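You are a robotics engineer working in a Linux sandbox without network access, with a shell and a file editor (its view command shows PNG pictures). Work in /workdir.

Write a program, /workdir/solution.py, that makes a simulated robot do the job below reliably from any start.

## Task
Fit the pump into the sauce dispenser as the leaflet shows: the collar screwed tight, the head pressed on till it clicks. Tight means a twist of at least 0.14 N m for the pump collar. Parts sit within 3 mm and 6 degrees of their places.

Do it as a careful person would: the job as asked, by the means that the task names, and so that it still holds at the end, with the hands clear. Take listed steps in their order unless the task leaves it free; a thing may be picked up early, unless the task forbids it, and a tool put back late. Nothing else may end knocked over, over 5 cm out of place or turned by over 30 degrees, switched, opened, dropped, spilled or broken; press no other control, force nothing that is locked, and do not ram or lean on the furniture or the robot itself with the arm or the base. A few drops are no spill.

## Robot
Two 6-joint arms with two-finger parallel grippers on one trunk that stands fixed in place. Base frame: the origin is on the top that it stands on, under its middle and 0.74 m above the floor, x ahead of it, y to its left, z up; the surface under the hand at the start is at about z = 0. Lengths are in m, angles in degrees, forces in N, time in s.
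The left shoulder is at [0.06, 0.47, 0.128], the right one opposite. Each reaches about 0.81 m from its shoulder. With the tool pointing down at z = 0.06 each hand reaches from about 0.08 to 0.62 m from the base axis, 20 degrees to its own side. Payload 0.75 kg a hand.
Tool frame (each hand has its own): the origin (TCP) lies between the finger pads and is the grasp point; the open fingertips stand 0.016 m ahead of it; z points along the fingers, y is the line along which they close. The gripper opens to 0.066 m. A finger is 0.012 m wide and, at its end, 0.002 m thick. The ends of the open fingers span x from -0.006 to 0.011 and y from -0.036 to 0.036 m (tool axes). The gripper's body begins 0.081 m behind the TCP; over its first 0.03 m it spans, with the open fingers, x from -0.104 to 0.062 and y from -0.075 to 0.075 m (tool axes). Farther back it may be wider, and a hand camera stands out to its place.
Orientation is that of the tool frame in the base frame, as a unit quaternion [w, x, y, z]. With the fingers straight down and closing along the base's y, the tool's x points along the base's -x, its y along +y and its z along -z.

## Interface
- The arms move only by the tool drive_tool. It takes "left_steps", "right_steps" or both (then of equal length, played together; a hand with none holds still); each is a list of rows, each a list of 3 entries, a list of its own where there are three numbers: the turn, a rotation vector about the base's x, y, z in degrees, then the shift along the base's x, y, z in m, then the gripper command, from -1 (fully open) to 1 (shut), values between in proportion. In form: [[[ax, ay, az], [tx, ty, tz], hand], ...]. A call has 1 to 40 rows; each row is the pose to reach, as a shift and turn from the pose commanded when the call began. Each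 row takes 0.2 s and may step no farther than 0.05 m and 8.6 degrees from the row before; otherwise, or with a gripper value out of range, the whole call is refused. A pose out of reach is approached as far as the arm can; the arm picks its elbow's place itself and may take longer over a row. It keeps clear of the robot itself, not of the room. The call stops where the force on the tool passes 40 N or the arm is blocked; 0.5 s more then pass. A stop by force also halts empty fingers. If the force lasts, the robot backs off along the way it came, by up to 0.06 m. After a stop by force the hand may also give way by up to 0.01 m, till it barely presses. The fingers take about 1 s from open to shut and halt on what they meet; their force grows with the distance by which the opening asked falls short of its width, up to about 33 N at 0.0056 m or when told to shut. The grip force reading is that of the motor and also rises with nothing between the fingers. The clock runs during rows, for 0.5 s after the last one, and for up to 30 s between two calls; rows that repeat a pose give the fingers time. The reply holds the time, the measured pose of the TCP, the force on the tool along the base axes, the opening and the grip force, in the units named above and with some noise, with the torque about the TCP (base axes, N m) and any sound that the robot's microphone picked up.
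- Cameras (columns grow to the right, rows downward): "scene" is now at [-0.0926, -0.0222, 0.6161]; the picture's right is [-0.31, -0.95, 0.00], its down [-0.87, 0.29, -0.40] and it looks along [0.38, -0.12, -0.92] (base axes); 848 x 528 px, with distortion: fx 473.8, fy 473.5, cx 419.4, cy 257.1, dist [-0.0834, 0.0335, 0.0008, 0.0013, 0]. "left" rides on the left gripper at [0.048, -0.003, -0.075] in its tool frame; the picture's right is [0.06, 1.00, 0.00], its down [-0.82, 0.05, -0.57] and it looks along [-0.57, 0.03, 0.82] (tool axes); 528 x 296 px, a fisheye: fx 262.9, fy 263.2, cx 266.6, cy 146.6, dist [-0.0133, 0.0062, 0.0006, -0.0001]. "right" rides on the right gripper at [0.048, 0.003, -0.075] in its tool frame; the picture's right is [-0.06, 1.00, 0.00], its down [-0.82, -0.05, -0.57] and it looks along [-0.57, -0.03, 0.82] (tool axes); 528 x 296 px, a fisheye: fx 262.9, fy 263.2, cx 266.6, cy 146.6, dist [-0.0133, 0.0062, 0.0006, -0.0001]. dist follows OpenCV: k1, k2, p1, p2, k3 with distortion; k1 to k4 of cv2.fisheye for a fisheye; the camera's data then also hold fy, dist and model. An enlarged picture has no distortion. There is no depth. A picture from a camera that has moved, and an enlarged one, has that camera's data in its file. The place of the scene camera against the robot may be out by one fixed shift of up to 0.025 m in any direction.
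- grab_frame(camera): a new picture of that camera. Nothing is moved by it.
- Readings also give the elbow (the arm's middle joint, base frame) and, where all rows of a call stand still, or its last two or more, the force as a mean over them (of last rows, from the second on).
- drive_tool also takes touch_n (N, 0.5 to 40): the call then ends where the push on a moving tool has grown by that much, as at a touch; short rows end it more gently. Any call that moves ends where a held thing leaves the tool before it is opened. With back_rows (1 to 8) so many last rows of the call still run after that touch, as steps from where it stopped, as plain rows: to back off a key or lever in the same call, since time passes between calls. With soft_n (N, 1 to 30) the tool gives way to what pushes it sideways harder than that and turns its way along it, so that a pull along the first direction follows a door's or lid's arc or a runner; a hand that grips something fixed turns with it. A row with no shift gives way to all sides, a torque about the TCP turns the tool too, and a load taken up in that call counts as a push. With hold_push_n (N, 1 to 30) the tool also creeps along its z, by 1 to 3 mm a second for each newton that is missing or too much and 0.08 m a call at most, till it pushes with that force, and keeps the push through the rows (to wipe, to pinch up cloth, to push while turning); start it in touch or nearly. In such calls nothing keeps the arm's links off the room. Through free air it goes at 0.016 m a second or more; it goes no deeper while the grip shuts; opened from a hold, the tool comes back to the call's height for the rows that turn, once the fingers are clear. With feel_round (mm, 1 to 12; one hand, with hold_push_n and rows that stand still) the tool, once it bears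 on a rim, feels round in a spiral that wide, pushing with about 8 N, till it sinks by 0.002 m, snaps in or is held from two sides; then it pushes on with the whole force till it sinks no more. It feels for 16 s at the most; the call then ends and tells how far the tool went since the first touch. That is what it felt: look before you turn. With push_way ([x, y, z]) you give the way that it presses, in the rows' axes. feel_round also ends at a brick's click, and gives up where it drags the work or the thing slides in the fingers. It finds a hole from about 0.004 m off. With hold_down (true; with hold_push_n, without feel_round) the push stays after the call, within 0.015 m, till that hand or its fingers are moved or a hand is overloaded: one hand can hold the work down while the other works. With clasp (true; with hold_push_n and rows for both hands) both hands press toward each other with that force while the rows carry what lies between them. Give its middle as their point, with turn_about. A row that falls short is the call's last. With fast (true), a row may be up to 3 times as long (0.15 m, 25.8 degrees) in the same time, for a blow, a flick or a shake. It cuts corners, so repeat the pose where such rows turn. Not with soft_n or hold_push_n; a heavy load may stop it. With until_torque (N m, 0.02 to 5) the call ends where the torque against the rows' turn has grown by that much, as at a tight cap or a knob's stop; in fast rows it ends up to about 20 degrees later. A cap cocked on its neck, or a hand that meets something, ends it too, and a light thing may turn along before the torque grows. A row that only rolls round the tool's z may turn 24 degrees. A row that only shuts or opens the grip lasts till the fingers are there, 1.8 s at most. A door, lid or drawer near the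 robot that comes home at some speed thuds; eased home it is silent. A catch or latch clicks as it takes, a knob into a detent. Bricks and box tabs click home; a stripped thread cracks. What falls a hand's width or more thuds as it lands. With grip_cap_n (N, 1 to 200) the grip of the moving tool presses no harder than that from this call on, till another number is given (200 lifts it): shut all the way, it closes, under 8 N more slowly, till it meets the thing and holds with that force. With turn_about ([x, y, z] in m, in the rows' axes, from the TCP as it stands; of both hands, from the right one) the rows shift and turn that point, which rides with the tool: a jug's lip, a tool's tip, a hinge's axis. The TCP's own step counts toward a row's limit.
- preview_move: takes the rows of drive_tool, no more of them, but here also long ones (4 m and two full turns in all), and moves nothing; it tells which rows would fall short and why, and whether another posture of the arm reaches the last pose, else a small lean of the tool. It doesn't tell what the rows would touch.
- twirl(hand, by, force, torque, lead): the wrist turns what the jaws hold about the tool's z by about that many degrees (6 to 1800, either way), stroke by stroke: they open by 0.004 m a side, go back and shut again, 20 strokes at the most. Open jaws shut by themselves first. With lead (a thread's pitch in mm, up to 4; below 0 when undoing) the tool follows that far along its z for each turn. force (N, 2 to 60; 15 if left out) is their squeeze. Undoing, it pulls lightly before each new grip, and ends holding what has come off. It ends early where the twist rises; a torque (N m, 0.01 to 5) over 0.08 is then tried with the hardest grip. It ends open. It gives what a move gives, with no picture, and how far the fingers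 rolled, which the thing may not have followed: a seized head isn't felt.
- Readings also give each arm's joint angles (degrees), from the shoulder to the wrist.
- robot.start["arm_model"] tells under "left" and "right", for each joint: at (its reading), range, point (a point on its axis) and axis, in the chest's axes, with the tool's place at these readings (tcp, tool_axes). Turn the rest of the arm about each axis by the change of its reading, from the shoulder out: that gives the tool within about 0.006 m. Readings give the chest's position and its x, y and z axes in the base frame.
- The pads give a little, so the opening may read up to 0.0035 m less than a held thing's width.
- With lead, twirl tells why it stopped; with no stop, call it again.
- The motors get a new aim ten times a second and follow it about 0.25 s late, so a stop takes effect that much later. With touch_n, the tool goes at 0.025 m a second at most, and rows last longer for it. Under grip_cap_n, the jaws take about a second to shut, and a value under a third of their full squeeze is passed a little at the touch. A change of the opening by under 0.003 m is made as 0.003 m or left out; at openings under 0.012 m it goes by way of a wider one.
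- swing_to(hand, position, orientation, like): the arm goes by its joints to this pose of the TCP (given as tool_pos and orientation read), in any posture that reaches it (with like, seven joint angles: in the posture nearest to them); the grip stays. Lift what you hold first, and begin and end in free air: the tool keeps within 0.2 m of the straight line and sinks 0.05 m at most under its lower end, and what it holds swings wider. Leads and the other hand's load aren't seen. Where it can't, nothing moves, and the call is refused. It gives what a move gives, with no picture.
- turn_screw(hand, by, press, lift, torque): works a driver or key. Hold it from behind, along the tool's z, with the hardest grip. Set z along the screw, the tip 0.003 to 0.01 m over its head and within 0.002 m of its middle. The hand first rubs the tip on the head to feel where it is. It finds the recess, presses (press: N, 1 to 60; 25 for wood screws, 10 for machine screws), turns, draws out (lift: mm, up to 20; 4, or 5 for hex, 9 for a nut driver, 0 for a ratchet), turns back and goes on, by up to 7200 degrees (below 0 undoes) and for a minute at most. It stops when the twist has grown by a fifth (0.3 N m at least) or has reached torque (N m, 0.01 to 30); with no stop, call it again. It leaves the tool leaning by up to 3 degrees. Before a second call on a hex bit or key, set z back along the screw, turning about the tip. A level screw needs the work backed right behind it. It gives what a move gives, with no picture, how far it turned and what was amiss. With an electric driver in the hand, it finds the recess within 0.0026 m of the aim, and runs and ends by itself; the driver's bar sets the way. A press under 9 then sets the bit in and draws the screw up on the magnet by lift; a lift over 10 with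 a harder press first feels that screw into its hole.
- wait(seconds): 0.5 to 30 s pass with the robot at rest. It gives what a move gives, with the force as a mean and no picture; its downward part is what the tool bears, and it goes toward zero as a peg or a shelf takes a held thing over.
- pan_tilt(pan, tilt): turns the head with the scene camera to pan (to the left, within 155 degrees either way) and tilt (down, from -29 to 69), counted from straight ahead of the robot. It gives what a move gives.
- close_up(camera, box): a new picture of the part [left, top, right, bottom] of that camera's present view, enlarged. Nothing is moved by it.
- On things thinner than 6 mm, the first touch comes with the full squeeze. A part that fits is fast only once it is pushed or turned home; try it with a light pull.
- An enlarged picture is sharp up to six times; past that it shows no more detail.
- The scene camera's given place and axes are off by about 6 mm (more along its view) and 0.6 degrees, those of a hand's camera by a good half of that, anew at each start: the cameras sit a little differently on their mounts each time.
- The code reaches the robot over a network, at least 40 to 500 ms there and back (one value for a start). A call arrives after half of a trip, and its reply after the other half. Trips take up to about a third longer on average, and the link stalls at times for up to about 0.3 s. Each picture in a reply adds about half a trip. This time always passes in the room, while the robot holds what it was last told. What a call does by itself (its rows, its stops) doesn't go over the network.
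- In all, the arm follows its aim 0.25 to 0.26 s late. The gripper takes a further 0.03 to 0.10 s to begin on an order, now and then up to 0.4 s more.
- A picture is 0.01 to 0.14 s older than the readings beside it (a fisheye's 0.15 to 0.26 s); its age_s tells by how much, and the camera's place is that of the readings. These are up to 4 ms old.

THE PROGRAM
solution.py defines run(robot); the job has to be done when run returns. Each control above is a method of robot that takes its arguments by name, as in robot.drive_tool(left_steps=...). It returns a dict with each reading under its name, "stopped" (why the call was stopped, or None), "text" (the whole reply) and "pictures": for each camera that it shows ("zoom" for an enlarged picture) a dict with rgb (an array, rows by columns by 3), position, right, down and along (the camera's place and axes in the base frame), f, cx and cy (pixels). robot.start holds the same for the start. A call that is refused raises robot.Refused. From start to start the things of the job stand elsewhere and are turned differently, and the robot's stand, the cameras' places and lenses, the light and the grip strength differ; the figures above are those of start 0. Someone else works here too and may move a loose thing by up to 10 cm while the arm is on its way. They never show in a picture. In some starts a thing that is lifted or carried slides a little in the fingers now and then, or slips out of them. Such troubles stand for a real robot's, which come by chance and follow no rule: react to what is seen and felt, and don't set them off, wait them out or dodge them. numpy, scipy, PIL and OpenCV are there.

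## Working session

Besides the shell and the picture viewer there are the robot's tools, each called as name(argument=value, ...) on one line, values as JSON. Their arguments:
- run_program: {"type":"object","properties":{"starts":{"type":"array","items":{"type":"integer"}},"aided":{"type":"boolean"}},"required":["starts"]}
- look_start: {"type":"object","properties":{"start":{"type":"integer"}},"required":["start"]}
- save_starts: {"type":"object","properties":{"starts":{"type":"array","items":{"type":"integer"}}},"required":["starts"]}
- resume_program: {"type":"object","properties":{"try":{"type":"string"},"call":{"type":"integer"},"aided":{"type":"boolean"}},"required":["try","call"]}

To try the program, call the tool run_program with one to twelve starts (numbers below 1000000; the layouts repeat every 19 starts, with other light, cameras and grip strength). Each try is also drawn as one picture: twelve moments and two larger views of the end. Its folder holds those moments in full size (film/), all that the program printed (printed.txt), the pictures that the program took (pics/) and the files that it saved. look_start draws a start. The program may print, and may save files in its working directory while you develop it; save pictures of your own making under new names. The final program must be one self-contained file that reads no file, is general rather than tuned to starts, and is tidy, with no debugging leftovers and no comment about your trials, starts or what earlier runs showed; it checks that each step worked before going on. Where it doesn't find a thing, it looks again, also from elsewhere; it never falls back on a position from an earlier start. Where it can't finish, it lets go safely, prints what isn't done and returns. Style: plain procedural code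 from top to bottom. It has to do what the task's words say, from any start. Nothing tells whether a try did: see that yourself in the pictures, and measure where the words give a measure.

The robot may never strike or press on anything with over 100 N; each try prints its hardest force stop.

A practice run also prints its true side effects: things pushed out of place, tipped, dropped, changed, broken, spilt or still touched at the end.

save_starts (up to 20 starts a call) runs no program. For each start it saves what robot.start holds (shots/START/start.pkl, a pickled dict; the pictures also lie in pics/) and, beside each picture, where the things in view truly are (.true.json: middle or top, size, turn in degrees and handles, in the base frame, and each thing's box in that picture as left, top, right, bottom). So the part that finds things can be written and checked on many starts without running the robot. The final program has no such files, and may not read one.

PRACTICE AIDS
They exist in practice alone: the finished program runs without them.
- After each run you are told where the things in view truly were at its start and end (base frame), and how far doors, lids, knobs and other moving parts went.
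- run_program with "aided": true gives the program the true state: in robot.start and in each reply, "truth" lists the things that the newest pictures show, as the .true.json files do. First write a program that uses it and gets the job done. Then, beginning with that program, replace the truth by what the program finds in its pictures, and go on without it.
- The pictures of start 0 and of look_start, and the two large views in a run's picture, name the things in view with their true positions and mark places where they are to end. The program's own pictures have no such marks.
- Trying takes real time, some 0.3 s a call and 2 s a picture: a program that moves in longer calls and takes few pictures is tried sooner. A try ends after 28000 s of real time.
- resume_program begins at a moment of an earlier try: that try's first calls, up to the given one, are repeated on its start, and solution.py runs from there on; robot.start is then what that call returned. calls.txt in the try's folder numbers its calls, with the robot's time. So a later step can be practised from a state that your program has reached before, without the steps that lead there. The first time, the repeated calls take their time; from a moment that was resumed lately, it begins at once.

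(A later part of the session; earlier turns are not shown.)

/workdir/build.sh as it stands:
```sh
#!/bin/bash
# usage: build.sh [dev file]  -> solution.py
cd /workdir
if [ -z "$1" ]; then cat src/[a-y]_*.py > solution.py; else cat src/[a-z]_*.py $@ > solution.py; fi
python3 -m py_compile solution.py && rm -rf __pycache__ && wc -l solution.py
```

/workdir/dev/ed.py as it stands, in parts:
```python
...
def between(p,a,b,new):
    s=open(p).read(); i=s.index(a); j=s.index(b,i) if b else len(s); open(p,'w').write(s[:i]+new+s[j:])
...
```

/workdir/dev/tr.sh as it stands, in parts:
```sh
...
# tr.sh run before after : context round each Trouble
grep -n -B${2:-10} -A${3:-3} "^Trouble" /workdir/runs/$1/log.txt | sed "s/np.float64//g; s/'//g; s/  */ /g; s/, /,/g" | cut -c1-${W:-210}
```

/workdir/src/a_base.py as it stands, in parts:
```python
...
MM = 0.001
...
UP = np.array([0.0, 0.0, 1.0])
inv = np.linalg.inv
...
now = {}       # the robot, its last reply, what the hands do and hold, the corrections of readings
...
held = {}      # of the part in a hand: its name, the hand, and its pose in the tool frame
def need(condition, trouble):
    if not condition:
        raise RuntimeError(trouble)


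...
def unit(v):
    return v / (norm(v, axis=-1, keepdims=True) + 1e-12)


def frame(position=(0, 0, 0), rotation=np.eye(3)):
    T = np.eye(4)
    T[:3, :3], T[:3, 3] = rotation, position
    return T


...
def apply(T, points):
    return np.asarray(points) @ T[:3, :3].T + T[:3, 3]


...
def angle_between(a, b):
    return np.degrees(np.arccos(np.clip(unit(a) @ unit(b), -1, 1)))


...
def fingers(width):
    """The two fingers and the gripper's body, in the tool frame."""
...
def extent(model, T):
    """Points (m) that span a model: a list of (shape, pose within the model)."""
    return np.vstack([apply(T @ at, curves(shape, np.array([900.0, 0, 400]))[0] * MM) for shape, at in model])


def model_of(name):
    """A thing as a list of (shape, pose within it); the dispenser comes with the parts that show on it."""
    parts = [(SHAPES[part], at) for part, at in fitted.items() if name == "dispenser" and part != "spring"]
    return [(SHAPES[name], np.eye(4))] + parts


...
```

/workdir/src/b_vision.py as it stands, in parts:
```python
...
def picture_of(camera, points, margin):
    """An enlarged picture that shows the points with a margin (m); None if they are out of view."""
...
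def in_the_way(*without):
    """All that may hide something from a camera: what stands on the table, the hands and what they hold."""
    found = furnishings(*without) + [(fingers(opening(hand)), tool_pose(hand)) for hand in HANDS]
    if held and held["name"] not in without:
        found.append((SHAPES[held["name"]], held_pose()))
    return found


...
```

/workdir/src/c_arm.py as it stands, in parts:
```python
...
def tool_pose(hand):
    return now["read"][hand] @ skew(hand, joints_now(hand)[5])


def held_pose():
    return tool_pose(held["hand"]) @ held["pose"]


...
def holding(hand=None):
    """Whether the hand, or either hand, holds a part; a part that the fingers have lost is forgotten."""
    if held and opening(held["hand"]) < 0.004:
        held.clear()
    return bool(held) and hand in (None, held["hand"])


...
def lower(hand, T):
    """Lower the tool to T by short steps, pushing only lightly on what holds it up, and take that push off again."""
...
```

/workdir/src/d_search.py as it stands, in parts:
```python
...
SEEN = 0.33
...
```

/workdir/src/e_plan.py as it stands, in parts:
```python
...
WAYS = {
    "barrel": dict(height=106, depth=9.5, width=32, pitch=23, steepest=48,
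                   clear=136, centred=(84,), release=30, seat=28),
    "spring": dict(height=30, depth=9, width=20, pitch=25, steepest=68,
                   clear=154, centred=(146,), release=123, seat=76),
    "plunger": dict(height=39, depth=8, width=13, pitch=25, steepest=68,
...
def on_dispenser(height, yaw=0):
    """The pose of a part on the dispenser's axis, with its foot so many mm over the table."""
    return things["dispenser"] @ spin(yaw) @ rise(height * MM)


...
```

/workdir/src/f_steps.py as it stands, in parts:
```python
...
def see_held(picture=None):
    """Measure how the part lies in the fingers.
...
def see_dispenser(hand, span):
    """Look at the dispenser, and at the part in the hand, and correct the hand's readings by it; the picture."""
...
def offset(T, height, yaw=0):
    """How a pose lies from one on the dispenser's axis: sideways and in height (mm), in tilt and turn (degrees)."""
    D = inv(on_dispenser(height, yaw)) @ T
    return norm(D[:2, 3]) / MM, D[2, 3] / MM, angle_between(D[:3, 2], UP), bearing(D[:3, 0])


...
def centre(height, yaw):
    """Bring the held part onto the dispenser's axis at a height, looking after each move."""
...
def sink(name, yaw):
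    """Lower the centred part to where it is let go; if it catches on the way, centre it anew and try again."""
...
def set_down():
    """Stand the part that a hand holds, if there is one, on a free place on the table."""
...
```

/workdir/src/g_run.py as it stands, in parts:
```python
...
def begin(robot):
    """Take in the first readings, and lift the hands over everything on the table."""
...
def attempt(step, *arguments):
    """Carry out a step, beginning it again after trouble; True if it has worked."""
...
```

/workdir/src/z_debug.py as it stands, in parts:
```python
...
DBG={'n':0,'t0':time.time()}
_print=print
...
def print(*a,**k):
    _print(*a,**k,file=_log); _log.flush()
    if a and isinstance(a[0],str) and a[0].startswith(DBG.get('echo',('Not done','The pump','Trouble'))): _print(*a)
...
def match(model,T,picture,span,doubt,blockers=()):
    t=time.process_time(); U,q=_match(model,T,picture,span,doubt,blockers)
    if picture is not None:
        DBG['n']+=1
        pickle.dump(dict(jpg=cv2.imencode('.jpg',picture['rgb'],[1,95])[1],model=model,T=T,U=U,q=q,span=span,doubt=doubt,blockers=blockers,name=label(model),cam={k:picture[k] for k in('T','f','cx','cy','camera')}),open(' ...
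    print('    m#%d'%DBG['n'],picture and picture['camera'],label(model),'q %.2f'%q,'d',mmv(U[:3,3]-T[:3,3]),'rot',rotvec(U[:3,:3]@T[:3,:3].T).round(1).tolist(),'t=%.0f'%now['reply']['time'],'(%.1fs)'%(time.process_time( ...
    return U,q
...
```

run_program(starts=[1,5,8,9,13,18], aided=true)

```text
start 1: the program ran to its end; ended at 1356 s after 800 calls; force stops 0; side effects: none; picture: runs/043_start1/film.png
truly, at the start (base frame, m): sauce dispenser middle [0.321, 0.011, 0.06], turned -87.0 degrees; pump barrel middle [0.391, 0.254, 0.056], turned 174.0 degrees; pump spring middle [0.335, 0.194, 0.046], turned -105.0 degrees; pump plunger middle [0.32, 0.136, 0.055], turned -105.0 degrees; pump collar middle [0.197, -0.374, 0.019], turned 153.0 degrees; pump head middle [0.304, -0.121, 0.012], turned -43.0 degrees; pump parts block middle [0.335, 0.194, 0.018], turned -105.0 degrees; pump leaflet middle [0.601, 0.182, 0.133], turned -90.0 degrees
truly, at the end (base frame, m): sauce dispenser middle [0.321, 0.011, 0.06], turned -87.0 degrees; pump barrel middle [0.322, 0.011, 0.084], turned 132.0 degrees; pump spring middle [0.321, 0.011, 0.096], turned -138.0 degrees; pump plunger middle [0.322, 0.011, 0.145], turned -113.0 degrees; pump collar middle [0.321, 0.011, 0.125], turned 74.0 degrees; pump head middle [0.294, 0.01, 0.177], turned -89.0 degrees; pump parts block middle [0.335, 0.194, 0.018], turned -105.0 degrees
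Trouble: the spring does not go in.
Trouble: the spring does not show clearly in the fingers.
The pump is fitted: the collar is tight and the head has clicked on.

start 5: the program ran to its end; ended at 852 s after 635 calls; force stops 0; side effects: none; picture: runs/043_start5/film.png
truly, at the start (base frame, m): sauce dispenser middle [0.224, -0.083, 0.06], turned 137.0 degrees; pump spring middle [0.11, 0.141, 0.046], turned -103.0 degrees; pump plunger middle [0.097, 0.082, 0.055], turned -103.0 degrees; pump collar middle [0.045, -0.269, 0.019], turned -178.0 degrees; pump head middle [-0.078, -0.105, 0.012], turned -152.0 degrees; pump leaflet middle [0.379, 0.275, 0.133], turned -96.0 degrees
truly, at the end (base frame, m): sauce dispenser middle [0.224, -0.083, 0.06], turned 137.0 degrees; pump plunger middle [0.224, -0.084, 0.145], turned 6.0 degrees; pump collar middle [0.224, -0.083, 0.125], turned 126.0 degrees; pump head middle [0.243, -0.064, 0.176], turned 136.0 degrees; pump leaflet middle [0.379, 0.275, 0.133], turned -96.0 degrees
The pump is fitted: the collar is tight and the head has clicked on.

start 8: the program ran to its end; ended at 1012 s after 667 calls; force stops 0; side effects: none; picture: runs/043_start8/film.png
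truly, at the start (base frame, m): sauce dispenser middle [0.355, 0.019, 0.06], turned 6.0 degrees; pump barrel middle [0.378, 0.216, 0.056], turned 52.0 degrees; pump spring middle [0.189, 0.153, 0.046], turned -80.0 degrees; pump plunger middle [0.199, 0.094, 0.055], turned -80.0 degrees; pump collar middle [0.236, -0.172, 0.019], turned -11.0 degrees; pump head middle [0.512, -0.186, 0.012], turned 76.0 degrees; pump parts block middle [0.189, 0.153, 0.018], turned -80.0 degrees; pump leaflet middle [0.556, 0.186, 0.133], turned -95.0 degrees
truly, at the end (base frame, m): sauce dispenser middle [0.355, 0.019, 0.06], turned 6.0 degrees; pump barrel middle [0.355, 0.019, 0.084], turned 18.0 degrees; pump spring middle [0.355, 0.019, 0.096], turned -105.0 degrees; pump plunger middle [0.355, 0.019, 0.145], turned -111.0 degrees; pump collar middle [0.355, 0.019, 0.125], turned -102.0 degrees; pump head middle [0.356, -0.009, 0.176], turned 1.0 degrees
Trouble: the head is not where it was.
The pump is fitted: the collar is tight and the head has clicked on.

start 9: the program ran to its end; ended at 862 s after 591 calls; force stops 0; side effects: none; picture: runs/043_start9/film.png
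truly, at the start (base frame, m): sauce dispenser middle [0.158, -0.059, 0.06], turned -82.0 degrees; pump barrel middle [0.183, 0.064, 0.056], turned 100.0 degrees; pump spring middle [0.228, 0.219, 0.046], turned -96.0 degrees; pump plunger middle [0.222, 0.159, 0.055], turned -96.0 degrees; pump collar middle [0.306, 0.008, 0.019], turned -15.0 degrees; pump head middle [0.242, -0.189, 0.012], turned 92.0 degrees; pump leaflet middle [0.479, 0.212, 0.133], turned -84.0 degrees; pump parts block middle [0.228, 0.219, 0.018], turned -96.0 degrees
truly, at the end (base frame, m): sauce dispenser middle [0.158, -0.059, 0.06], turned -82.0 degrees; pump barrel middle [0.158, -0.059, 0.084], turned 61.0 degrees; pump spring middle [0.157, -0.059, 0.096], turned -94.0 degrees; pump plunger middle [0.158, -0.06, 0.145], turned -156.0 degrees; pump collar middle [0.158, -0.059, 0.125], turned -46.0 degrees; pump head middle [0.13, -0.063, 0.177], turned -82.0 degrees; pump leaflet middle [0.479, 0.212, 0.133], turned -84.0 degrees; pump parts block middle [0.228, 0.219, 0.018], turned -96.0 degrees
The pump is fitted: the collar is tight and the head has clicked on.

start 13: the program ran to its end; ended at 1034 s after 639 calls; force stops 0; side effects: none; picture: runs/043_start13/film.png
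truly, at the start (base frame, m): sauce dispenser middle [0.396, -0.06, 0.06], turned -170.0 degrees; pump barrel middle [0.223, -0.021, 0.056], turned -135.0 degrees; pump spring middle [0.347, 0.192, 0.046], turned -68.0 degrees; pump plunger middle [0.369, 0.136, 0.055], turned -68.0 degrees; pump collar middle [0.533, -0.12, 0.019], turned 170.0 degrees; pump head middle [0.245, -0.405, 0.012], turned -56.0 degrees; pump parts block middle [0.347, 0.192, 0.018], turned -68.0 degrees; pump leaflet middle [0.577, 0.265, 0.133], turned -91.0 degrees
truly, at the end (base frame, m): sauce dispenser middle [0.396, -0.06, 0.06], turned -170.0 degrees; pump barrel middle [0.396, -0.06, 0.084], turned 86.0 degrees; pump spring middle [0.397, -0.061, 0.096], turned -91.0 degrees; pump plunger middle [0.396, -0.061, 0.145], turned -96.0 degrees; pump collar middle [0.396, -0.06, 0.125], turned 94.0 degrees; pump head middle [0.391, -0.033, 0.177], turned -169.0 degrees; pump leaflet middle [0.577, 0.265, 0.133], turned -91.0 degrees; pump parts block middle [0.345, 0.194, 0.018], turned -68.0 degrees
The pump is fitted: the collar is tight and the head has clicked on.

start 18: the program ran to its end; ended at 1147 s after 847 calls; force stops 0; side effects: none; picture: runs/043_start18/film.png
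truly, at the start (base frame, m): sauce dispenser middle [0.175, 0.034, 0.06], turned -92.0 degrees; pump barrel middle [0.265, 0.351, 0.056], turned 137.0 degrees; pump spring middle [0.297, 0.25, 0.046], turned -99.0 degrees; pump plunger middle [0.287, 0.191, 0.055], turned -99.0 degrees; pump collar middle [0.198, -0.098, 0.019], turned 88.0 degrees; pump head middle [0.421, -0.204, 0.012], turned 21.0 degrees; pump leaflet middle [0.477, 0.264, 0.133], turned -95.0 degrees; pump parts block middle [0.297, 0.25, 0.018], turned -99.0 degrees
truly, at the end (base frame, m): sauce dispenser middle [0.175, 0.034, 0.06], turned -92.0 degrees; pump barrel middle [0.175, 0.033, 0.084], turned 162.0 degrees; pump spring middle [0.175, 0.034, 0.096], turned -50.0 degrees; pump plunger middle [0.174, 0.033, 0.145], turned -79.0 degrees; pump collar middle [0.175, 0.034, 0.125], turned 0.0 degrees; pump head middle [0.147, 0.033, 0.177], turned -90.0 degrees; pump leaflet middle [0.477, 0.264, 0.133], turned -95.0 degrees; pump parts block middle [0.297, 0.25, 0.018], turned -99.0 degrees
Trouble: the spring does not go in.
Trouble: the spring does not show clearly in the fingers.
The pump is fitted: the collar is tight and the head has clicked on.
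```

```bash
cd /workdir && n=$(grep -n "SETDOWN spring" runs/043_start18/log.txt | cut -d: -f1); tail -n +$n runs/043_start18/log.txt | grep -v -E "bear_down|scene|disp\+" | sed "s/np.float64//g; s/'//g; s/  */ /g; s/, /,/g; s/skew.*TRUTH/TRUTH/; s/ t=[0-9]* (.*//" | cut -c1-170 | head -75
```

```text
SETDOWN spring [391.5,-45.0,0.0]
Trouble: forced spring.
> back_off [] call 156 t=203 real=513
> fit_part [spring] call 158 t=205 real=518
 < survey [] {leaflet: [476.3,263.2,0.0,-95],dispenser: [175.4,33.7,0.0,88],block: [297.1,248.6,0.0,81],collar: [197.8,-98.3,0.0,0],head: [411.9,-179.8,0.0,23],plunger: [
> bring [spring] call 174 t=212 real=563
> take [spring] call 174 t=212 real=563
 < within_reach [right] True
 < best_grip [spring] (right,24,[49.0,28.0,91.0,8.0,40.0,-14.0])
> check_hand [right] call 175 t=212 real=567
 m#70 right spri q 0.60 d [2.4,7.5,0.7] rot [-0.1,-0.1,0.0]
 m#71 right spri q 0.56 d [-0.3,-0.3,0.4] rot [0.1,0.1,-0.0]
 m#72 right spri q 0.49 d [0.3,-0.2,0.6] rot [0.2,0.1,-0.0]
 < close_in [spring,right] err [1.5,-0.5,0.0] [-0.1 -0. 0.2] p [391.7,-37.0,41.5] F [4.8,6.0,0.0] tw 0.067 w 18.4/32 q6 -13
 m#73 right spri q 0.40 d [0.8,1.6,-2.0] rot [-0.8,0.5,0.0]
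 m#74 right spri q 0.38 d [-0.7,-0.8,0.1] rot [-0.8,0.6,-0.0]
 < see_dispenser [right,0.025] rel [-38.3,9.5,164.5] tilt [0.3 0.5] yaw -74.9 TRUTH [[0.162,-0.008,0.187],-50.0,2,[0.167,0.208]]
 m#76 right spri q 0.40 d [0.7,2.3,-0.1] rot [0.4,-0.2,-0.0]
 < see_dispenser [right,0.005] rel [1.5,-0.3,143.7] tilt [-0.7 0.3] yaw -75.2 TRUTH [[0.173,0.029,0.167],-51.0,2,[0.146,0.187]]
 m#78 right spri q 0.40 d [0.2,-0.2,0.1] rot [0.0,-0.3,-0.0]
 < see_dispenser [right,0.005] rel [0.2,-0.4,145.5] tilt [-0.2 0.2] yaw -75.1 TRUTH [[0.173,0.028,0.168],-51.0,1,[0.148,0.189]]
> sink [spring,285] call 205 t=256 real=649
 < lower [right] err [0.4,0.5,13.6] p [174.3,29.8,178.7] F [0.5,-3.0,3.6] tw 0.090 w 18.4/33 q6 5
 m#80 right spri q 0.38 d [-0.5,-1.0,0.5] rot [-0.7,0.8,-0.0]
 < see_dispenser [right,0.005] rel [0.0,0.0,136.4] tilt [ 2.3 -1.4] yaw -75.4 TRUTH [[0.173,0.028,0.16],-51.0,5,[0.139,0.181]]
 m#82 right spri q 0.44 d [-0.5,-2.1,1.1] rot [-1.0,-0.0,-0.0]
 < see_dispenser [right,0.005] rel [-0.6,-1.5,148.1] tilt [1.1 0.2] yaw -75.2 TRUTH [[0.174,0.027,0.171],-50.0,2,[0.151,0.192]]
 m#84 right spri q 0.45 d [-0.4,-1.5,1.1] rot [-0.2,-0.1,0.0]
 < see_dispenser [right,0.005] rel [-0.6,-0.6,145.7] tilt [-0. -0.1] yaw -75.2 TRUTH [[0.173,0.027,0.169],-50.0,1,[0.149,0.189]]
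 m#86 right spri q 0.45 d [-0.5,-1.3,0.9] rot [-0.1,0.1,-0.0]
 < see_dispenser [right,0.005] rel [-0.2,0.3,147.4] tilt [-0.4 0.5] yaw -74.7 TRUTH [[0.172,0.027,0.171],-50.0,1,[0.15,0.191]]
 < lower [right] err [-0.4,-4.6,14.8] p [173.2,24.2,179.9] F [-2.6,-9.2,-3.9] tw 0.007 w 18.5/33 q6 5
 m#88 right spri q 0.31 d [0.1,-0.2,0.4] rot [0.7,-1.0,0.1]
 m#89 right spri q 0.43 d [-0.1,-0.8,-0.3] rot [-5.7,1.9,-0.0]
 < see_dispenser [right,0.005] rel [-7.9,1.3,138.4] tilt [ 7.8 -2. ] yaw -75.4 TRUTH [[0.172,0.022,0.162],-50.0,9,[0.14,0.184]]
 m#91 right spri q 0.50 d [-1.0,-2.3,0.6] rot [-1.2,0.5,-0.0]
 < see_dispenser [right,0.005] rel [-1.6,0.9,145.8] tilt [ 0.8 -0.5] yaw -74.6 TRUTH [[0.172,0.026,0.169],-50.0,2,[0.148,0.189]]
 m#93 right spri q 0.49 d [-0.6,-1.7,0.8] rot [-0.3,-0.0,-0.0]
 < see_dispenser [right,0.005] rel [0.3,-0.2,145.5] tilt [0.2 0.4] yaw -75.1 TRUTH [[0.173,0.028,0.169],-51.0,1,[0.148,0.189]]
 < lower [right] err [-0.2,-0.3,15.8] p [172.7,26.4,179.9] F [0.5,0.3,-4.7] tw 0.040 w 18.4/33 q6 6
 m#95 right spri q 0.46 d [-1.1,-3.1,1.2] rot [-2.8,1.0,-0.0]
 < see_dispenser [right,0.005] rel [-1.3,0.5,138.8] tilt [ 4.1 -1.2] yaw -75.3 TRUTH [[0.172,0.026,0.162],-51.0,5,[0.14,0.183]]
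 m#97 right spri q 0.45 d [-0.3,-2.0,0.6] rot [-1.2,0.0,-0.0]
 < see_dispenser [right,0.005] rel [-0.2,0.5,144.8] tilt [1.4 0.2] yaw -74.6 TRUTH [[0.172,0.026,0.167],-50.0,2,[0.147,0.188]]
 < lower [right] err [-0.7,-0.7,17.0] p [171.6,24.9,180.6] F [0.7,0.4,-6.6] tw 0.023 w 18.4/33 q6 7
 m#99 right spri q 0.48 d [-0.8,-1.6,0.7] rot [-0.7,0.2,0.0]
 < see_dispenser [right,0.005] rel [-2.1,1.5,139.8] tilt [ 1.8 -0.4] yaw -74.8 TRUTH [[0.171,0.025,0.162],-51.0,2,[0.142,0.183]]
 m#101 right spri q 0.44 d [-0.3,-1.9,0.7] rot [-0.4,-0.2,-0.0]
 < see_dispenser [right,0.005] rel [-0.1,0.1,146.4] tilt [0.2 0.1] yaw -74.8 TRUTH [[0.172,0.026,0.169],-51.0,0,[0.149,0.189]]
Trouble: the spring does not go in.
> back_off [] call 263 t=328 real=886
> fit_part [spring] call 264 t=330 real=892
 < survey [] {leaflet: [476.3,263.0,0.0,-95],dispenser: [175.1,33.2,0.0,88],block: [297.1,248.6,0.0,81],collar: [197.8,-98.4,0.0,0],head: [411.9,-179.8,0.0,23],plunger: [
> bring [spring] call 272 t=335 real=922
 m#109 right spri q 0.52 d [-0.1,-1.1,-0.7] rot [0.2,-0.3,0.0]
 < see_dispenser [right,0.025] rel [-52.1,3.8,149.4] tilt [1.1 0.7] yaw -59.9 TRUTH [[0.169,-0.025,0.171],-36.0,1,[0.151,0.191]]
 m#111 right spri q 0.44 d [-0.2,-0.3,0.1] rot [-0.0,0.2,0.0]
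 < see_dispenser [right,0.005] rel [-0.2,0.6,145.4] tilt [-0.3 -0.2] yaw -59.9 TRUTH [[0.174,0.027,0.167],-36.0,1,[0.147,0.187]]
> sink [spring,300] call 281 t=352 real=957
 < lower [right] err [-2.0,-3.2,15.1] p [172.9,22.3,179.2] F [-1.3,-3.5,-4.2] tw -0.041 w 18.4/33 q6 -25
 m#113 right spri q 0.41 d [0.1,-0.2,-0.0] rot [-1.1,-0.1,0.1]
 < see_dispenser [right,0.005] rel [-4.2,1.8,138.3] tilt [ 2.9 -0.4] yaw -60.2 TRUTH [[0.173,0.024,0.16],-36.0,3,[0.139,0.181]]
 m#115 right spri q 0.44 d [0.0,-0.7,0.2] rot [-0.4,-0.0,0.0]
 < see_dispenser [right,0.005] rel [-1.8,0.6,144.9] tilt [ 0.5 -0.1] yaw -59.8 TRUTH [[0.174,0.025,0.166],-36.0,0,[0.146,0.187]]
 m#117 right spri q 0.44 d [-0.4,-0.5,0.2] rot [-0.1,0.4,-0.0]
 < see_dispenser [right,0.005] rel [0.5,0.3,145.8] tilt [ 0. -0.1] yaw -59.8 TRUTH [[0.174,0.027,0.167],-36.0,0,[0.147,0.187]]
 < lower [right] err [-0.2,-4.0,16.1] p [174.6,21.1,180.0] F [-2.0,-5.2,-5.3] tw -0.052 w 18.4/33 q6 -28
 m#119 right spri q 0.39 d [0.4,-1.4,0.4] rot [-1.0,-0.3,0.0]
 < see_dispenser [right,0.005] rel [-5.9,-0.3,139.0] tilt [2.8 0.3] yaw -59.5 TRUTH [[0.174,0.022,0.161],-35.0,3,[0.14,0.182]]
 m#121 right spri q 0.42 d [-0.3,-1.0,0.4] rot [-0.7,0.1,-0.0]
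 < see_dispenser [right,0.005] rel [-0.8,0.3,144.9] tilt [1. 0.1] yaw -60.0 TRUTH [[0.174,0.026,0.166],-36.0,0,[0.146,0.186]]
 m#123 right spri q 0.46 d [-0.3,-0.7,0.2] rot [-0.2,0.4,0.0]
 < see_dispenser [right,0.005] rel [-0.1,0.4,145.1] tilt [ 0.1 -0.4] yaw -60.2 TRUTH [[0.174,0.027,0.166],-36.0,1,[0.146,0.187]]
 < lower [right] err [-0.0,-3.1,15.7] p [174.8,21.5,179.3] F [0.9,-0.2,-6.1] tw -0.042 w 18.4/32 q6 -30
 m#125 right spri q 0.26 d [-0.2,-1.3,-0.0] rot [-0.3,0.3,-0.0]
```

```bash
cd /workdir && python3 -m dev.ovc 4 380 043_start18 71 72 73 74 76 78 86 101 2>&1 | tail -3; cat dev/ovc.py | head -20
```

```text
from dev.ov import *
# cropped overlays: cols size run n...
cols,size=int(sys.argv[1]),int(sys.argv[2]); items=[]
for a in sys.argv[3:]:
    if 'start' in a: run=a; continue
    d,p=rec(run,int(a)); k=3
    px=project(p,extent(d['model'],d['U'])); c=(px.min(0)+px.max(0))/2; h=np.ptp(px,axis=0).max()*0.62
    im=draw(p,d['model'],d['U'],d['blockers'],k=k)
    x0,y0=np.maximum((c-h)*k,0).astype(int); x1,y1=((c+h)*k).astype(int)
    items.append(('%s #%s q=%.2f %dpx'%(run,a,d['q'],2*h),np.ascontiguousarray(im[y0:y1,x0:x1])))
sheet(items,cols,size)
```

View /workdir/pics/m.png

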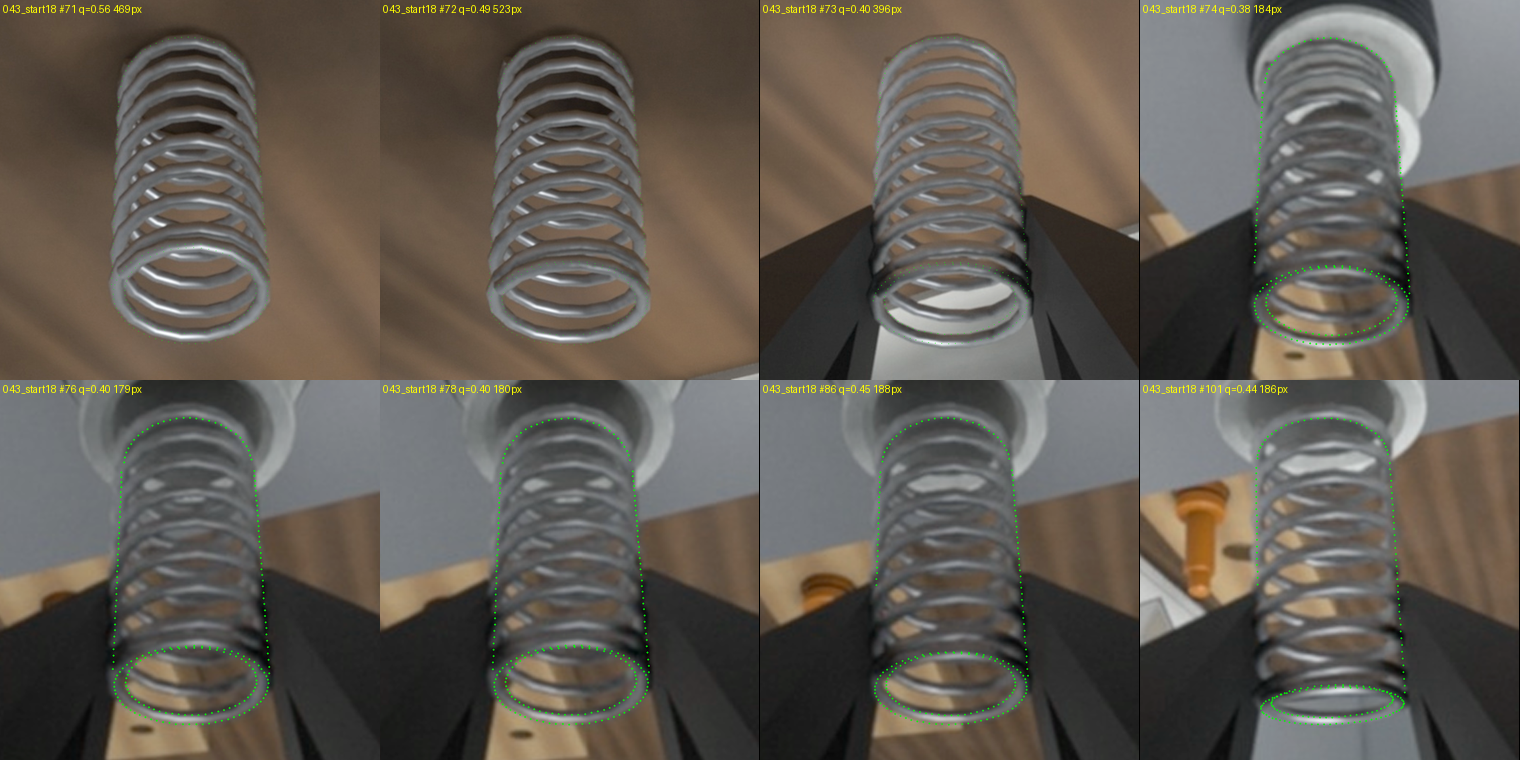

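```bash
cd /workdir && cat > dev/re8.py <<'EOF'
from dev.ov import *
import re
def seqs(run):
    """per held part: the numbers of the last sight and of the matches while held"""
    cur=None; out=[]; last=None
    for l in open(f'runs/{run}/log.txt'):
        m=re.match(r"> take \['(\w+)'",l)
        if m: cur=m.group(1); S=None
        if l.startswith('> let_go'): cur=None
        m=re.match(r"\s+m#(\d+) (left|right) (\w+) q",l)
        if m and cur and m.group(3)==cur[:4]:
            if S is None: last=int(m.group(1))
            else: S.append(int(m.group(1)))
        if '< close_in' in l and cur: S=[last]; out.append((cur,S))
    return out
def load(run,n): return pickle.load(open(f'runs/{run}/ov_{n:03d}.pkl','rb'))
if __name__=='__main__':
  for run in sorted(r[5:] for p in sys.argv[2:] for r in glob.glob(f'runs/{p}_start*')):
    for name,S in seqs(run):
        if (name=='spring')!=(sys.argv[1]=='s'): continue
        P=[]
        for n in S:
            d=load(run,n)
            if d['q']>=.33: P.append((inv(d['cam']['T'])@d['T'],inv(d['cam']['T'])@d['U'],d['q']))
        pad=apply(P[0][1],UP*WAYS[name]['height']*MM); row=[]
        for T,U,q in P[1:]:
            nrm=unit(np.cross(U[:3,2],[1,0,0])); nrm*=np.sign(nrm@pad); off=(U[:3,3]-pad)@nrm/MM; along=(apply(U,UP*WAYS[name]['height']*MM)-pad)@U[:3,2]/MM
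            row.append((off,along,angle_between(U[:3,2],P[0][1][:3,2])))
        row=np.array(row)
        if name=='spring': print(run,'q0 %.2f'%P[0][2],'across',row[:5,0].round(1),'along',row[:5,1].round(1))
        elif np.abs(row[:3,1]).max()>2 or row[:3,2].max()>3: print(run,name,'across',row[:3,0].round(1),'along',row[:3,1].round(1),'tilt',row[:3,2].round(0))
EOF
python3 -m dev.re8 o 037 038 042 043 041 039; python3 -m dev.re8 s 037 038 042 043
```

```text
037_start58 barrel across [0.4 0.9 0.9] along [-5.7 -6.1 -6.1] tilt [1. 1. 1.]
037_start64 barrel across [-0.4 -0.   0. ] along [ 0.4 -2.3 -2.3] tilt [0. 2. 1.]
037_start65 head across [-0.2  0.2  0.3] along [-2.1 -2.6 -2.6] tilt [0. 2. 2.]
037_start69 head across [-0.8 -0.  -0.2] along [-0.  -0.4 -0.3] tilt [0. 3. 4.]
037_start74 head across [-0.9 -1.1 -1. ] along [-2.1 -1.9 -2.1] tilt [0. 0. 0.]
037_start75 barrel across [0.4 0.7 0.5] along [-6.5 -6.8 -6.6] tilt [0. 0. 1.]
038_start76 head across [-0.1  1.   1. ] along [-0.3 -6.5 -6.4] tilt [ 4. 12. 12.]
038_start79 plunger across [0.3 0.3 0.4] along [ 0.2 -3.6 -3.6] tilt [0. 0. 0.]
038_start80 plunger across [0.  0.3 0.3] along [-3.7 -5.3 -5.2] tilt [0. 0. 0.]
038_start83 barrel across [0.7 1.  0.8] along [-5.2 -5.6 -5.4] tilt [0. 1. 0.]
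038_start83 head across [ 0.  -0.1 -0.5] along [ 0.3 -1.1 -2.2] tilt [0. 4. 8.]
038_start86 plunger across [-0.1 -0.1 -0.1] along [2.3 2.3 2.3] tilt [1. 1. 1.]
039_start4 plunger across [-2.3] along [-4.2] tilt [1.]
039_start9 barrel across [1.1 6.4 5.4] along [ -0.4 -31.3 -60.1] tilt [1. 1. 2.]
041_start0 barrel across [1.6 1.9 1.6] along [-2.4 -2.7 -2.5] tilt [1. 0. 1.]
041_start0 collar across [-0.6 -0.4 -0.9] along [-0.9 -1.1 -1.1] tilt [0. 1. 5.]
041_start7 plunger across [0.1 1.2 1. ] along [-7.7 -8.1 -8. ] tilt [3. 4. 4.]
042_start106 barrel across [-2.  -0.7 -1. ] along [-1.6 -2.3 -2.1] tilt [0. 0. 0.]
042_start108 collar across [-0.2 -0.  -0.1] along [-2.5 -2.6 -2.6] tilt [0. 0. 0.]
042_start108 head across [2.5 3.  3. ] along [-1.8 -2.5 -2.6] tilt [1. 1. 1.]
042_start109 barrel across [0.3 0.3 0.3] along [-0.6 -2.3 -2.3] tilt [1. 1. 1.]
042_start110 barrel across [-0.3  1.   0.6] along [-1.8 -2.5 -2.2] tilt [0. 1. 1.]
043_start18 barrel across [1.  1.1 1.2] along [-2.5 -2.5 -2.6] tilt [1. 1. 1.]
043_start18 head across [-0.7] along [-2.4] tilt [0.]
043_start5 collar across [-0.  -0.3 -0.3] along [-0.7 -6.3 -6.2] tilt [0. 1. 1.]
043_start8 collar across [-0.2  1.1  1.1] along [-0.6 -3.7 -3.7] tilt [0. 2. 2.]
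037_start58 q0 0.49 across [-0.4 -0.2  0.3  0.6  0.5] along [-0.2 -0.4 -0.7 -1.1 -1.1]
037_start61 q0 0.52 across [0.3 0.2 0.3 0.3] along [-0.  -0.1 -0.1 -0.2]
037_start63 q0 0.50 across [0.5 1.1 3.3 3.6 3.4] along [ 1.3  0.6 -0.7 -0.8 -0.8]
037_start64 q0 0.44 across [0.5 0.8 1.1 0.8 1. ] along [ 0.1 -0.2 -0.5 -0.3 -0.4]
037_start65 q0 0.48 across [-0.7  1.6  3.8  4.   3.5] along [ 0.3 -1.  -2.4 -2.5 -3.9]
037_start69 q0 0.47 across [-0.   0.8  1.5  1.5  1.8] along [ 0.5 -0.1 -0.7 -0.7 -4.4]
037_start70 q0 0.48 across [ 2.1 -0.7  0.  -0.2 -0.1] along [-2.3 -0.6 -0.8 -0.7 -0.7]
037_start71 q0 0.41 across [-5.6 -2.6 -1.4 -1.4] along [2.2 1.3 0.9 0.8]
037_start72 q0 0.46 across [0.  0.4 0.7 2.5] along [ 1.5  0.9  0.7 -1. ]
037_start73 q0 0.47 across [-0.4 -0.2 -0.4 -0.2] along [-1.  -1.5 -1.1 -1.3]
037_start74 q0 0.50 across [-0.9 -0.9  0.8  0.8] along [-1.9 -1.9 -3.2 -3.2]
037_start75 q0 0.47 across [-1.8 -1.5 -1.3 -0.3] along [-0.4 -0.8 -0.9 -1.5]
038_start71 q0 0.34 across [ 0.  -0.1 -0.5 -0.4] along [-0.4 -2.2 -2.1 -2.1]
038_start76 q0 0.45 across [-0.1  0.4  0.1  0.2  0.5] along [-0.3 -1.1 -0.8 -0.9 -1.2]
038_start77 q0 0.47 across [-1.3 -1.3 -0.9 -1.2] along [-0.7 -1.  -1.3 -1.1]
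038_start78 q0 0.47 across [2.  2.4 2.2 2.2] along [1.5 0.7 0.8 0.9]
038_start79 q0 0.43 across [-1.2 -0.9 -0.5  0.3] along [-0.2 -0.7 -0.9 -1.4]
038_start80 q0 0.52 across [ 0.3 -0.1  0.1  0.1  0.1] along [-0.1 -0.1 -0.2 -0.2 -0.1]
038_start81 q0 0.49 across [0.2 0.3 0.9 0.9 0.8] along [-0.1 -0.2 -0.7 -0.6 -0.5]
038_start82 q0 0.48 across [-0.3  0.4  1.8  2.1  0.5] along [ 0.2 -0.1 -1.  -1.3 -0.2]
038_start83 q0 0.45 across [0.9 1.3 1.6 1.9] along [-0.1 -0.2 -0.4 -0.7]
038_start84 q0 0.48 across [0.1 2.  3.5 3.7 3.9] along [ 2.2  0.4 -0.3 -0.5  0.2]
038_start85 q0 0.48 across [-0.5 -0.4 -0.3 -0.3 -0.6] along [-0.2 -0.5 -0.5 -0.5 -0.4]
038_start86 q0 0.50 across [-0.8 -0.6 -0.3 -0.3  0.1] along [-1.1 -1.2 -1.3 -1.4 -1.7]
042_start100 q0 0.48 across [-0.7 -0.1 -0.5 -0.6 -1.1] along [-0.  -0.6 -0.3 -0.2  0.2]
042_start101 q0 0.48 across [-0.2 -0.8  1.  -0.4] along [ 0.   0.4 -0.6  0.1]
042_start102 q0 0.42 across [0.3 0.4 0.7 1.3 0.6] along [1.2 1.1 0.9 0.3 0.9]
042_start103 q0 0.48 across [-1.   1.2  2.  -1.3] along [-4.  -6.1 -6.1 -3.7]
042_start104 q0 0.48 across [0.4 0.6 0.5 0.7 0.8] along [ 0.3 -0.   0.1 -0.1 -0. ]
042_start105 q0 0.48 across [-1.8 -2.2 -1.8 -1.7] along [0.7 0.6 0.4 0.2]
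042_start106 q0 0.45 across [0.3 0.4 0.8 0.8 0.5] along [ 0.1 -0.1 -0.4 -0.3 -0.2]
042_start107 q0 0.49 across [-0.6 -0.   0.3  0.3 -0.2] along [-0.5 -1.2 -1.6 -1.7 -1.4]
042_start108 q0 0.37 across [3.6 3.5 4.  4.1 4. ] along [-0.5 -0.5 -0.6 -0.7 -0.7]
042_start109 q0 0.51 across [0.8 1.4 0.8 0.8] along [0.7 0.1 0.4 0.4]
042_start110 q0 0.45 across [-0.4 -0.3  0.1  0.1 -0. ] along [-0.  -0.2 -0.5 -0.5 -0.5]
042_start99 q0 0.51 across [-0.7 -0.7 -0.5 -0.5 -0.4] along [-0.7 -0.9 -1.  -1.  -1.1]
043_start1 q0 0.50 across [-0.5] along [-0.8]
043_start1 q0 0.48 across [-1.   2.8  2.1  2.7  2.3] along [-0.6 -1.6 -1.3 -1.9 -1.4]
043_start1 q0 0.40 across [-0.3 -1.8 -1.4 -1.1 -0.7] along [-1.1  0.2 -2.5 -2.7 -2.9]
043_start13 q0 0.41 across [3.8] along [-1.6]
043_start13 q0 0.50 across [-1.  -2.  -2.3 -2.7 -1.6] along [ 0.1 -1.9  0.   0.3 -2.2]
043_start18 q0 0.48 across [-1.5] along [-0.2]
043_start18 q0 0.49 across [2.  1.6 4.1 3.9 3.5] along [-2.7 -2.5 -3.  -2.9 -2.5]
043_start18 q0 0.45 across [0.5 0.6 0.5 0.5 0.5] along [-0.7 -1.6 -1.6 -1.6 -1.7]
043_start5 q0 0.46 across [-0.8] along [0.2]
043_start5 q0 0.45 across [ 0.2 -0.9 -0.9 -0.5] along [1.3 1.9 1.9 2.1]
043_start8 q0 0.51 across [-0.3] along [1.5]
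043_start8 q0 0.53 across [ 0.2 -1.2 -0.1 -1.3  1.4] along [-0.1  0.9  0.4  1.1 -1.7]
043_start9 q0 0.47 across [-0.7] along [-1.3]
043_start9 q0 0.46 across [-3.  -3.4 -3.5 -2.2] along [2.5 2.6 2.6 1.2]
```

```bash
cd /workdir && cat > /tmp/e5.py <<'EOF'
from dev.ed import *
between(F,'def see_held(','def see_dispenser(','''def see_held(picture=None):
    """Measure how the part lies in the fingers.

    The spring's distance shows badly, and hardly at all against the dispenser. As a part slides along
    its own axis, that distance is taken from where the axis has crossed the pads so far.
    """
    need(holding(), "the part has slipped out of the fingers")
    name, hand, T = held["name"], held["hand"], held_pose()
    distrust = 0 if name != "spring" else 0.5 if picture is None else 1
    picture = picture or picture_of(hand, extent(model_of(name), T), 0.012)
    pads = apply(T, WAYS[name]["height"] * MM * UP)
    ray = unit(pads - picture["T"][:3, 3])
    for span, doubt in ((0.005, (3, 3, 1.5, 3)), (0.015, (8, 8, 12, 12))):
        seen, quality = match(model_of(name), T, picture, span, doubt, in_the_way(name))
        if quality >= SEEN:
            across = ray - seen[:3, 2] * (ray @ seen[:3, 2])
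            farther = (pads - seen[:3, 3]) @ across / (ray @ across)
            held["pose"] = inv(tool_pose(hand)) @ frame(distrust * farther * ray) @ seen
            return
    need(False, f"the {name} does not show clearly in the fingers")


''')
between(F,'def sink(','def set_down(','''def sink(name, yaw):
    """Lower the centred part to where it is let go.

    If it catches on the way it is centred anew, and taken to be nearer to the camera and farther off by turns.
    """
    hand, way = held["hand"], WAYS[name]
    for farther in (-3.5, 7, -10, 13, -6.5):
        lower(hand, on_dispenser(way["release"], yaw) @ inv(held["pose"]))
        see_dispenser(hand, 0.005)
        if offset(held_pose(), way["release"])[1] < 6:
            return
        ray = unit(apply(inv(tool_pose(hand)), on_dispenser(160)[:3, 3]) - now["mount"][hand][:3, 3])
        held["pose"] = frame(farther * MM * ray) @ held["pose"]
        centre(way["centred"][-1], yaw)
    need(False, f"the {name} does not go in")


''')
EOF
PYTHONPATH=.:$PYTHONPATH python3 /tmp/e5.py; cat > dev/d3.py <<'EOF'


_take=take
def take(name):
    _take(name)
    if name=='spring' and 'planted' not in DBG:
        e=DBG['planted']=[5,-5,0,4,-4,0][int(now['robot'].start['pictures']['scene']['rgb'].sum())%6]
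        ray=unit(apply(held['pose'],0.03*UP)-now['mount'][held['hand']][:3,3]); held['pose']=frame(e*MM*ray)@held['pose']; print('PLANTED',e); _print('PLANTED',e)
def _run(robot):
    begin(robot)
    for s in ((calibrate,),(fit_part,'barrel'),(fit_part,'spring')): _print(attempt(*s),end=' ')
EOF
./build.sh dev/d3.py
```

```text
1650 solution.py
```

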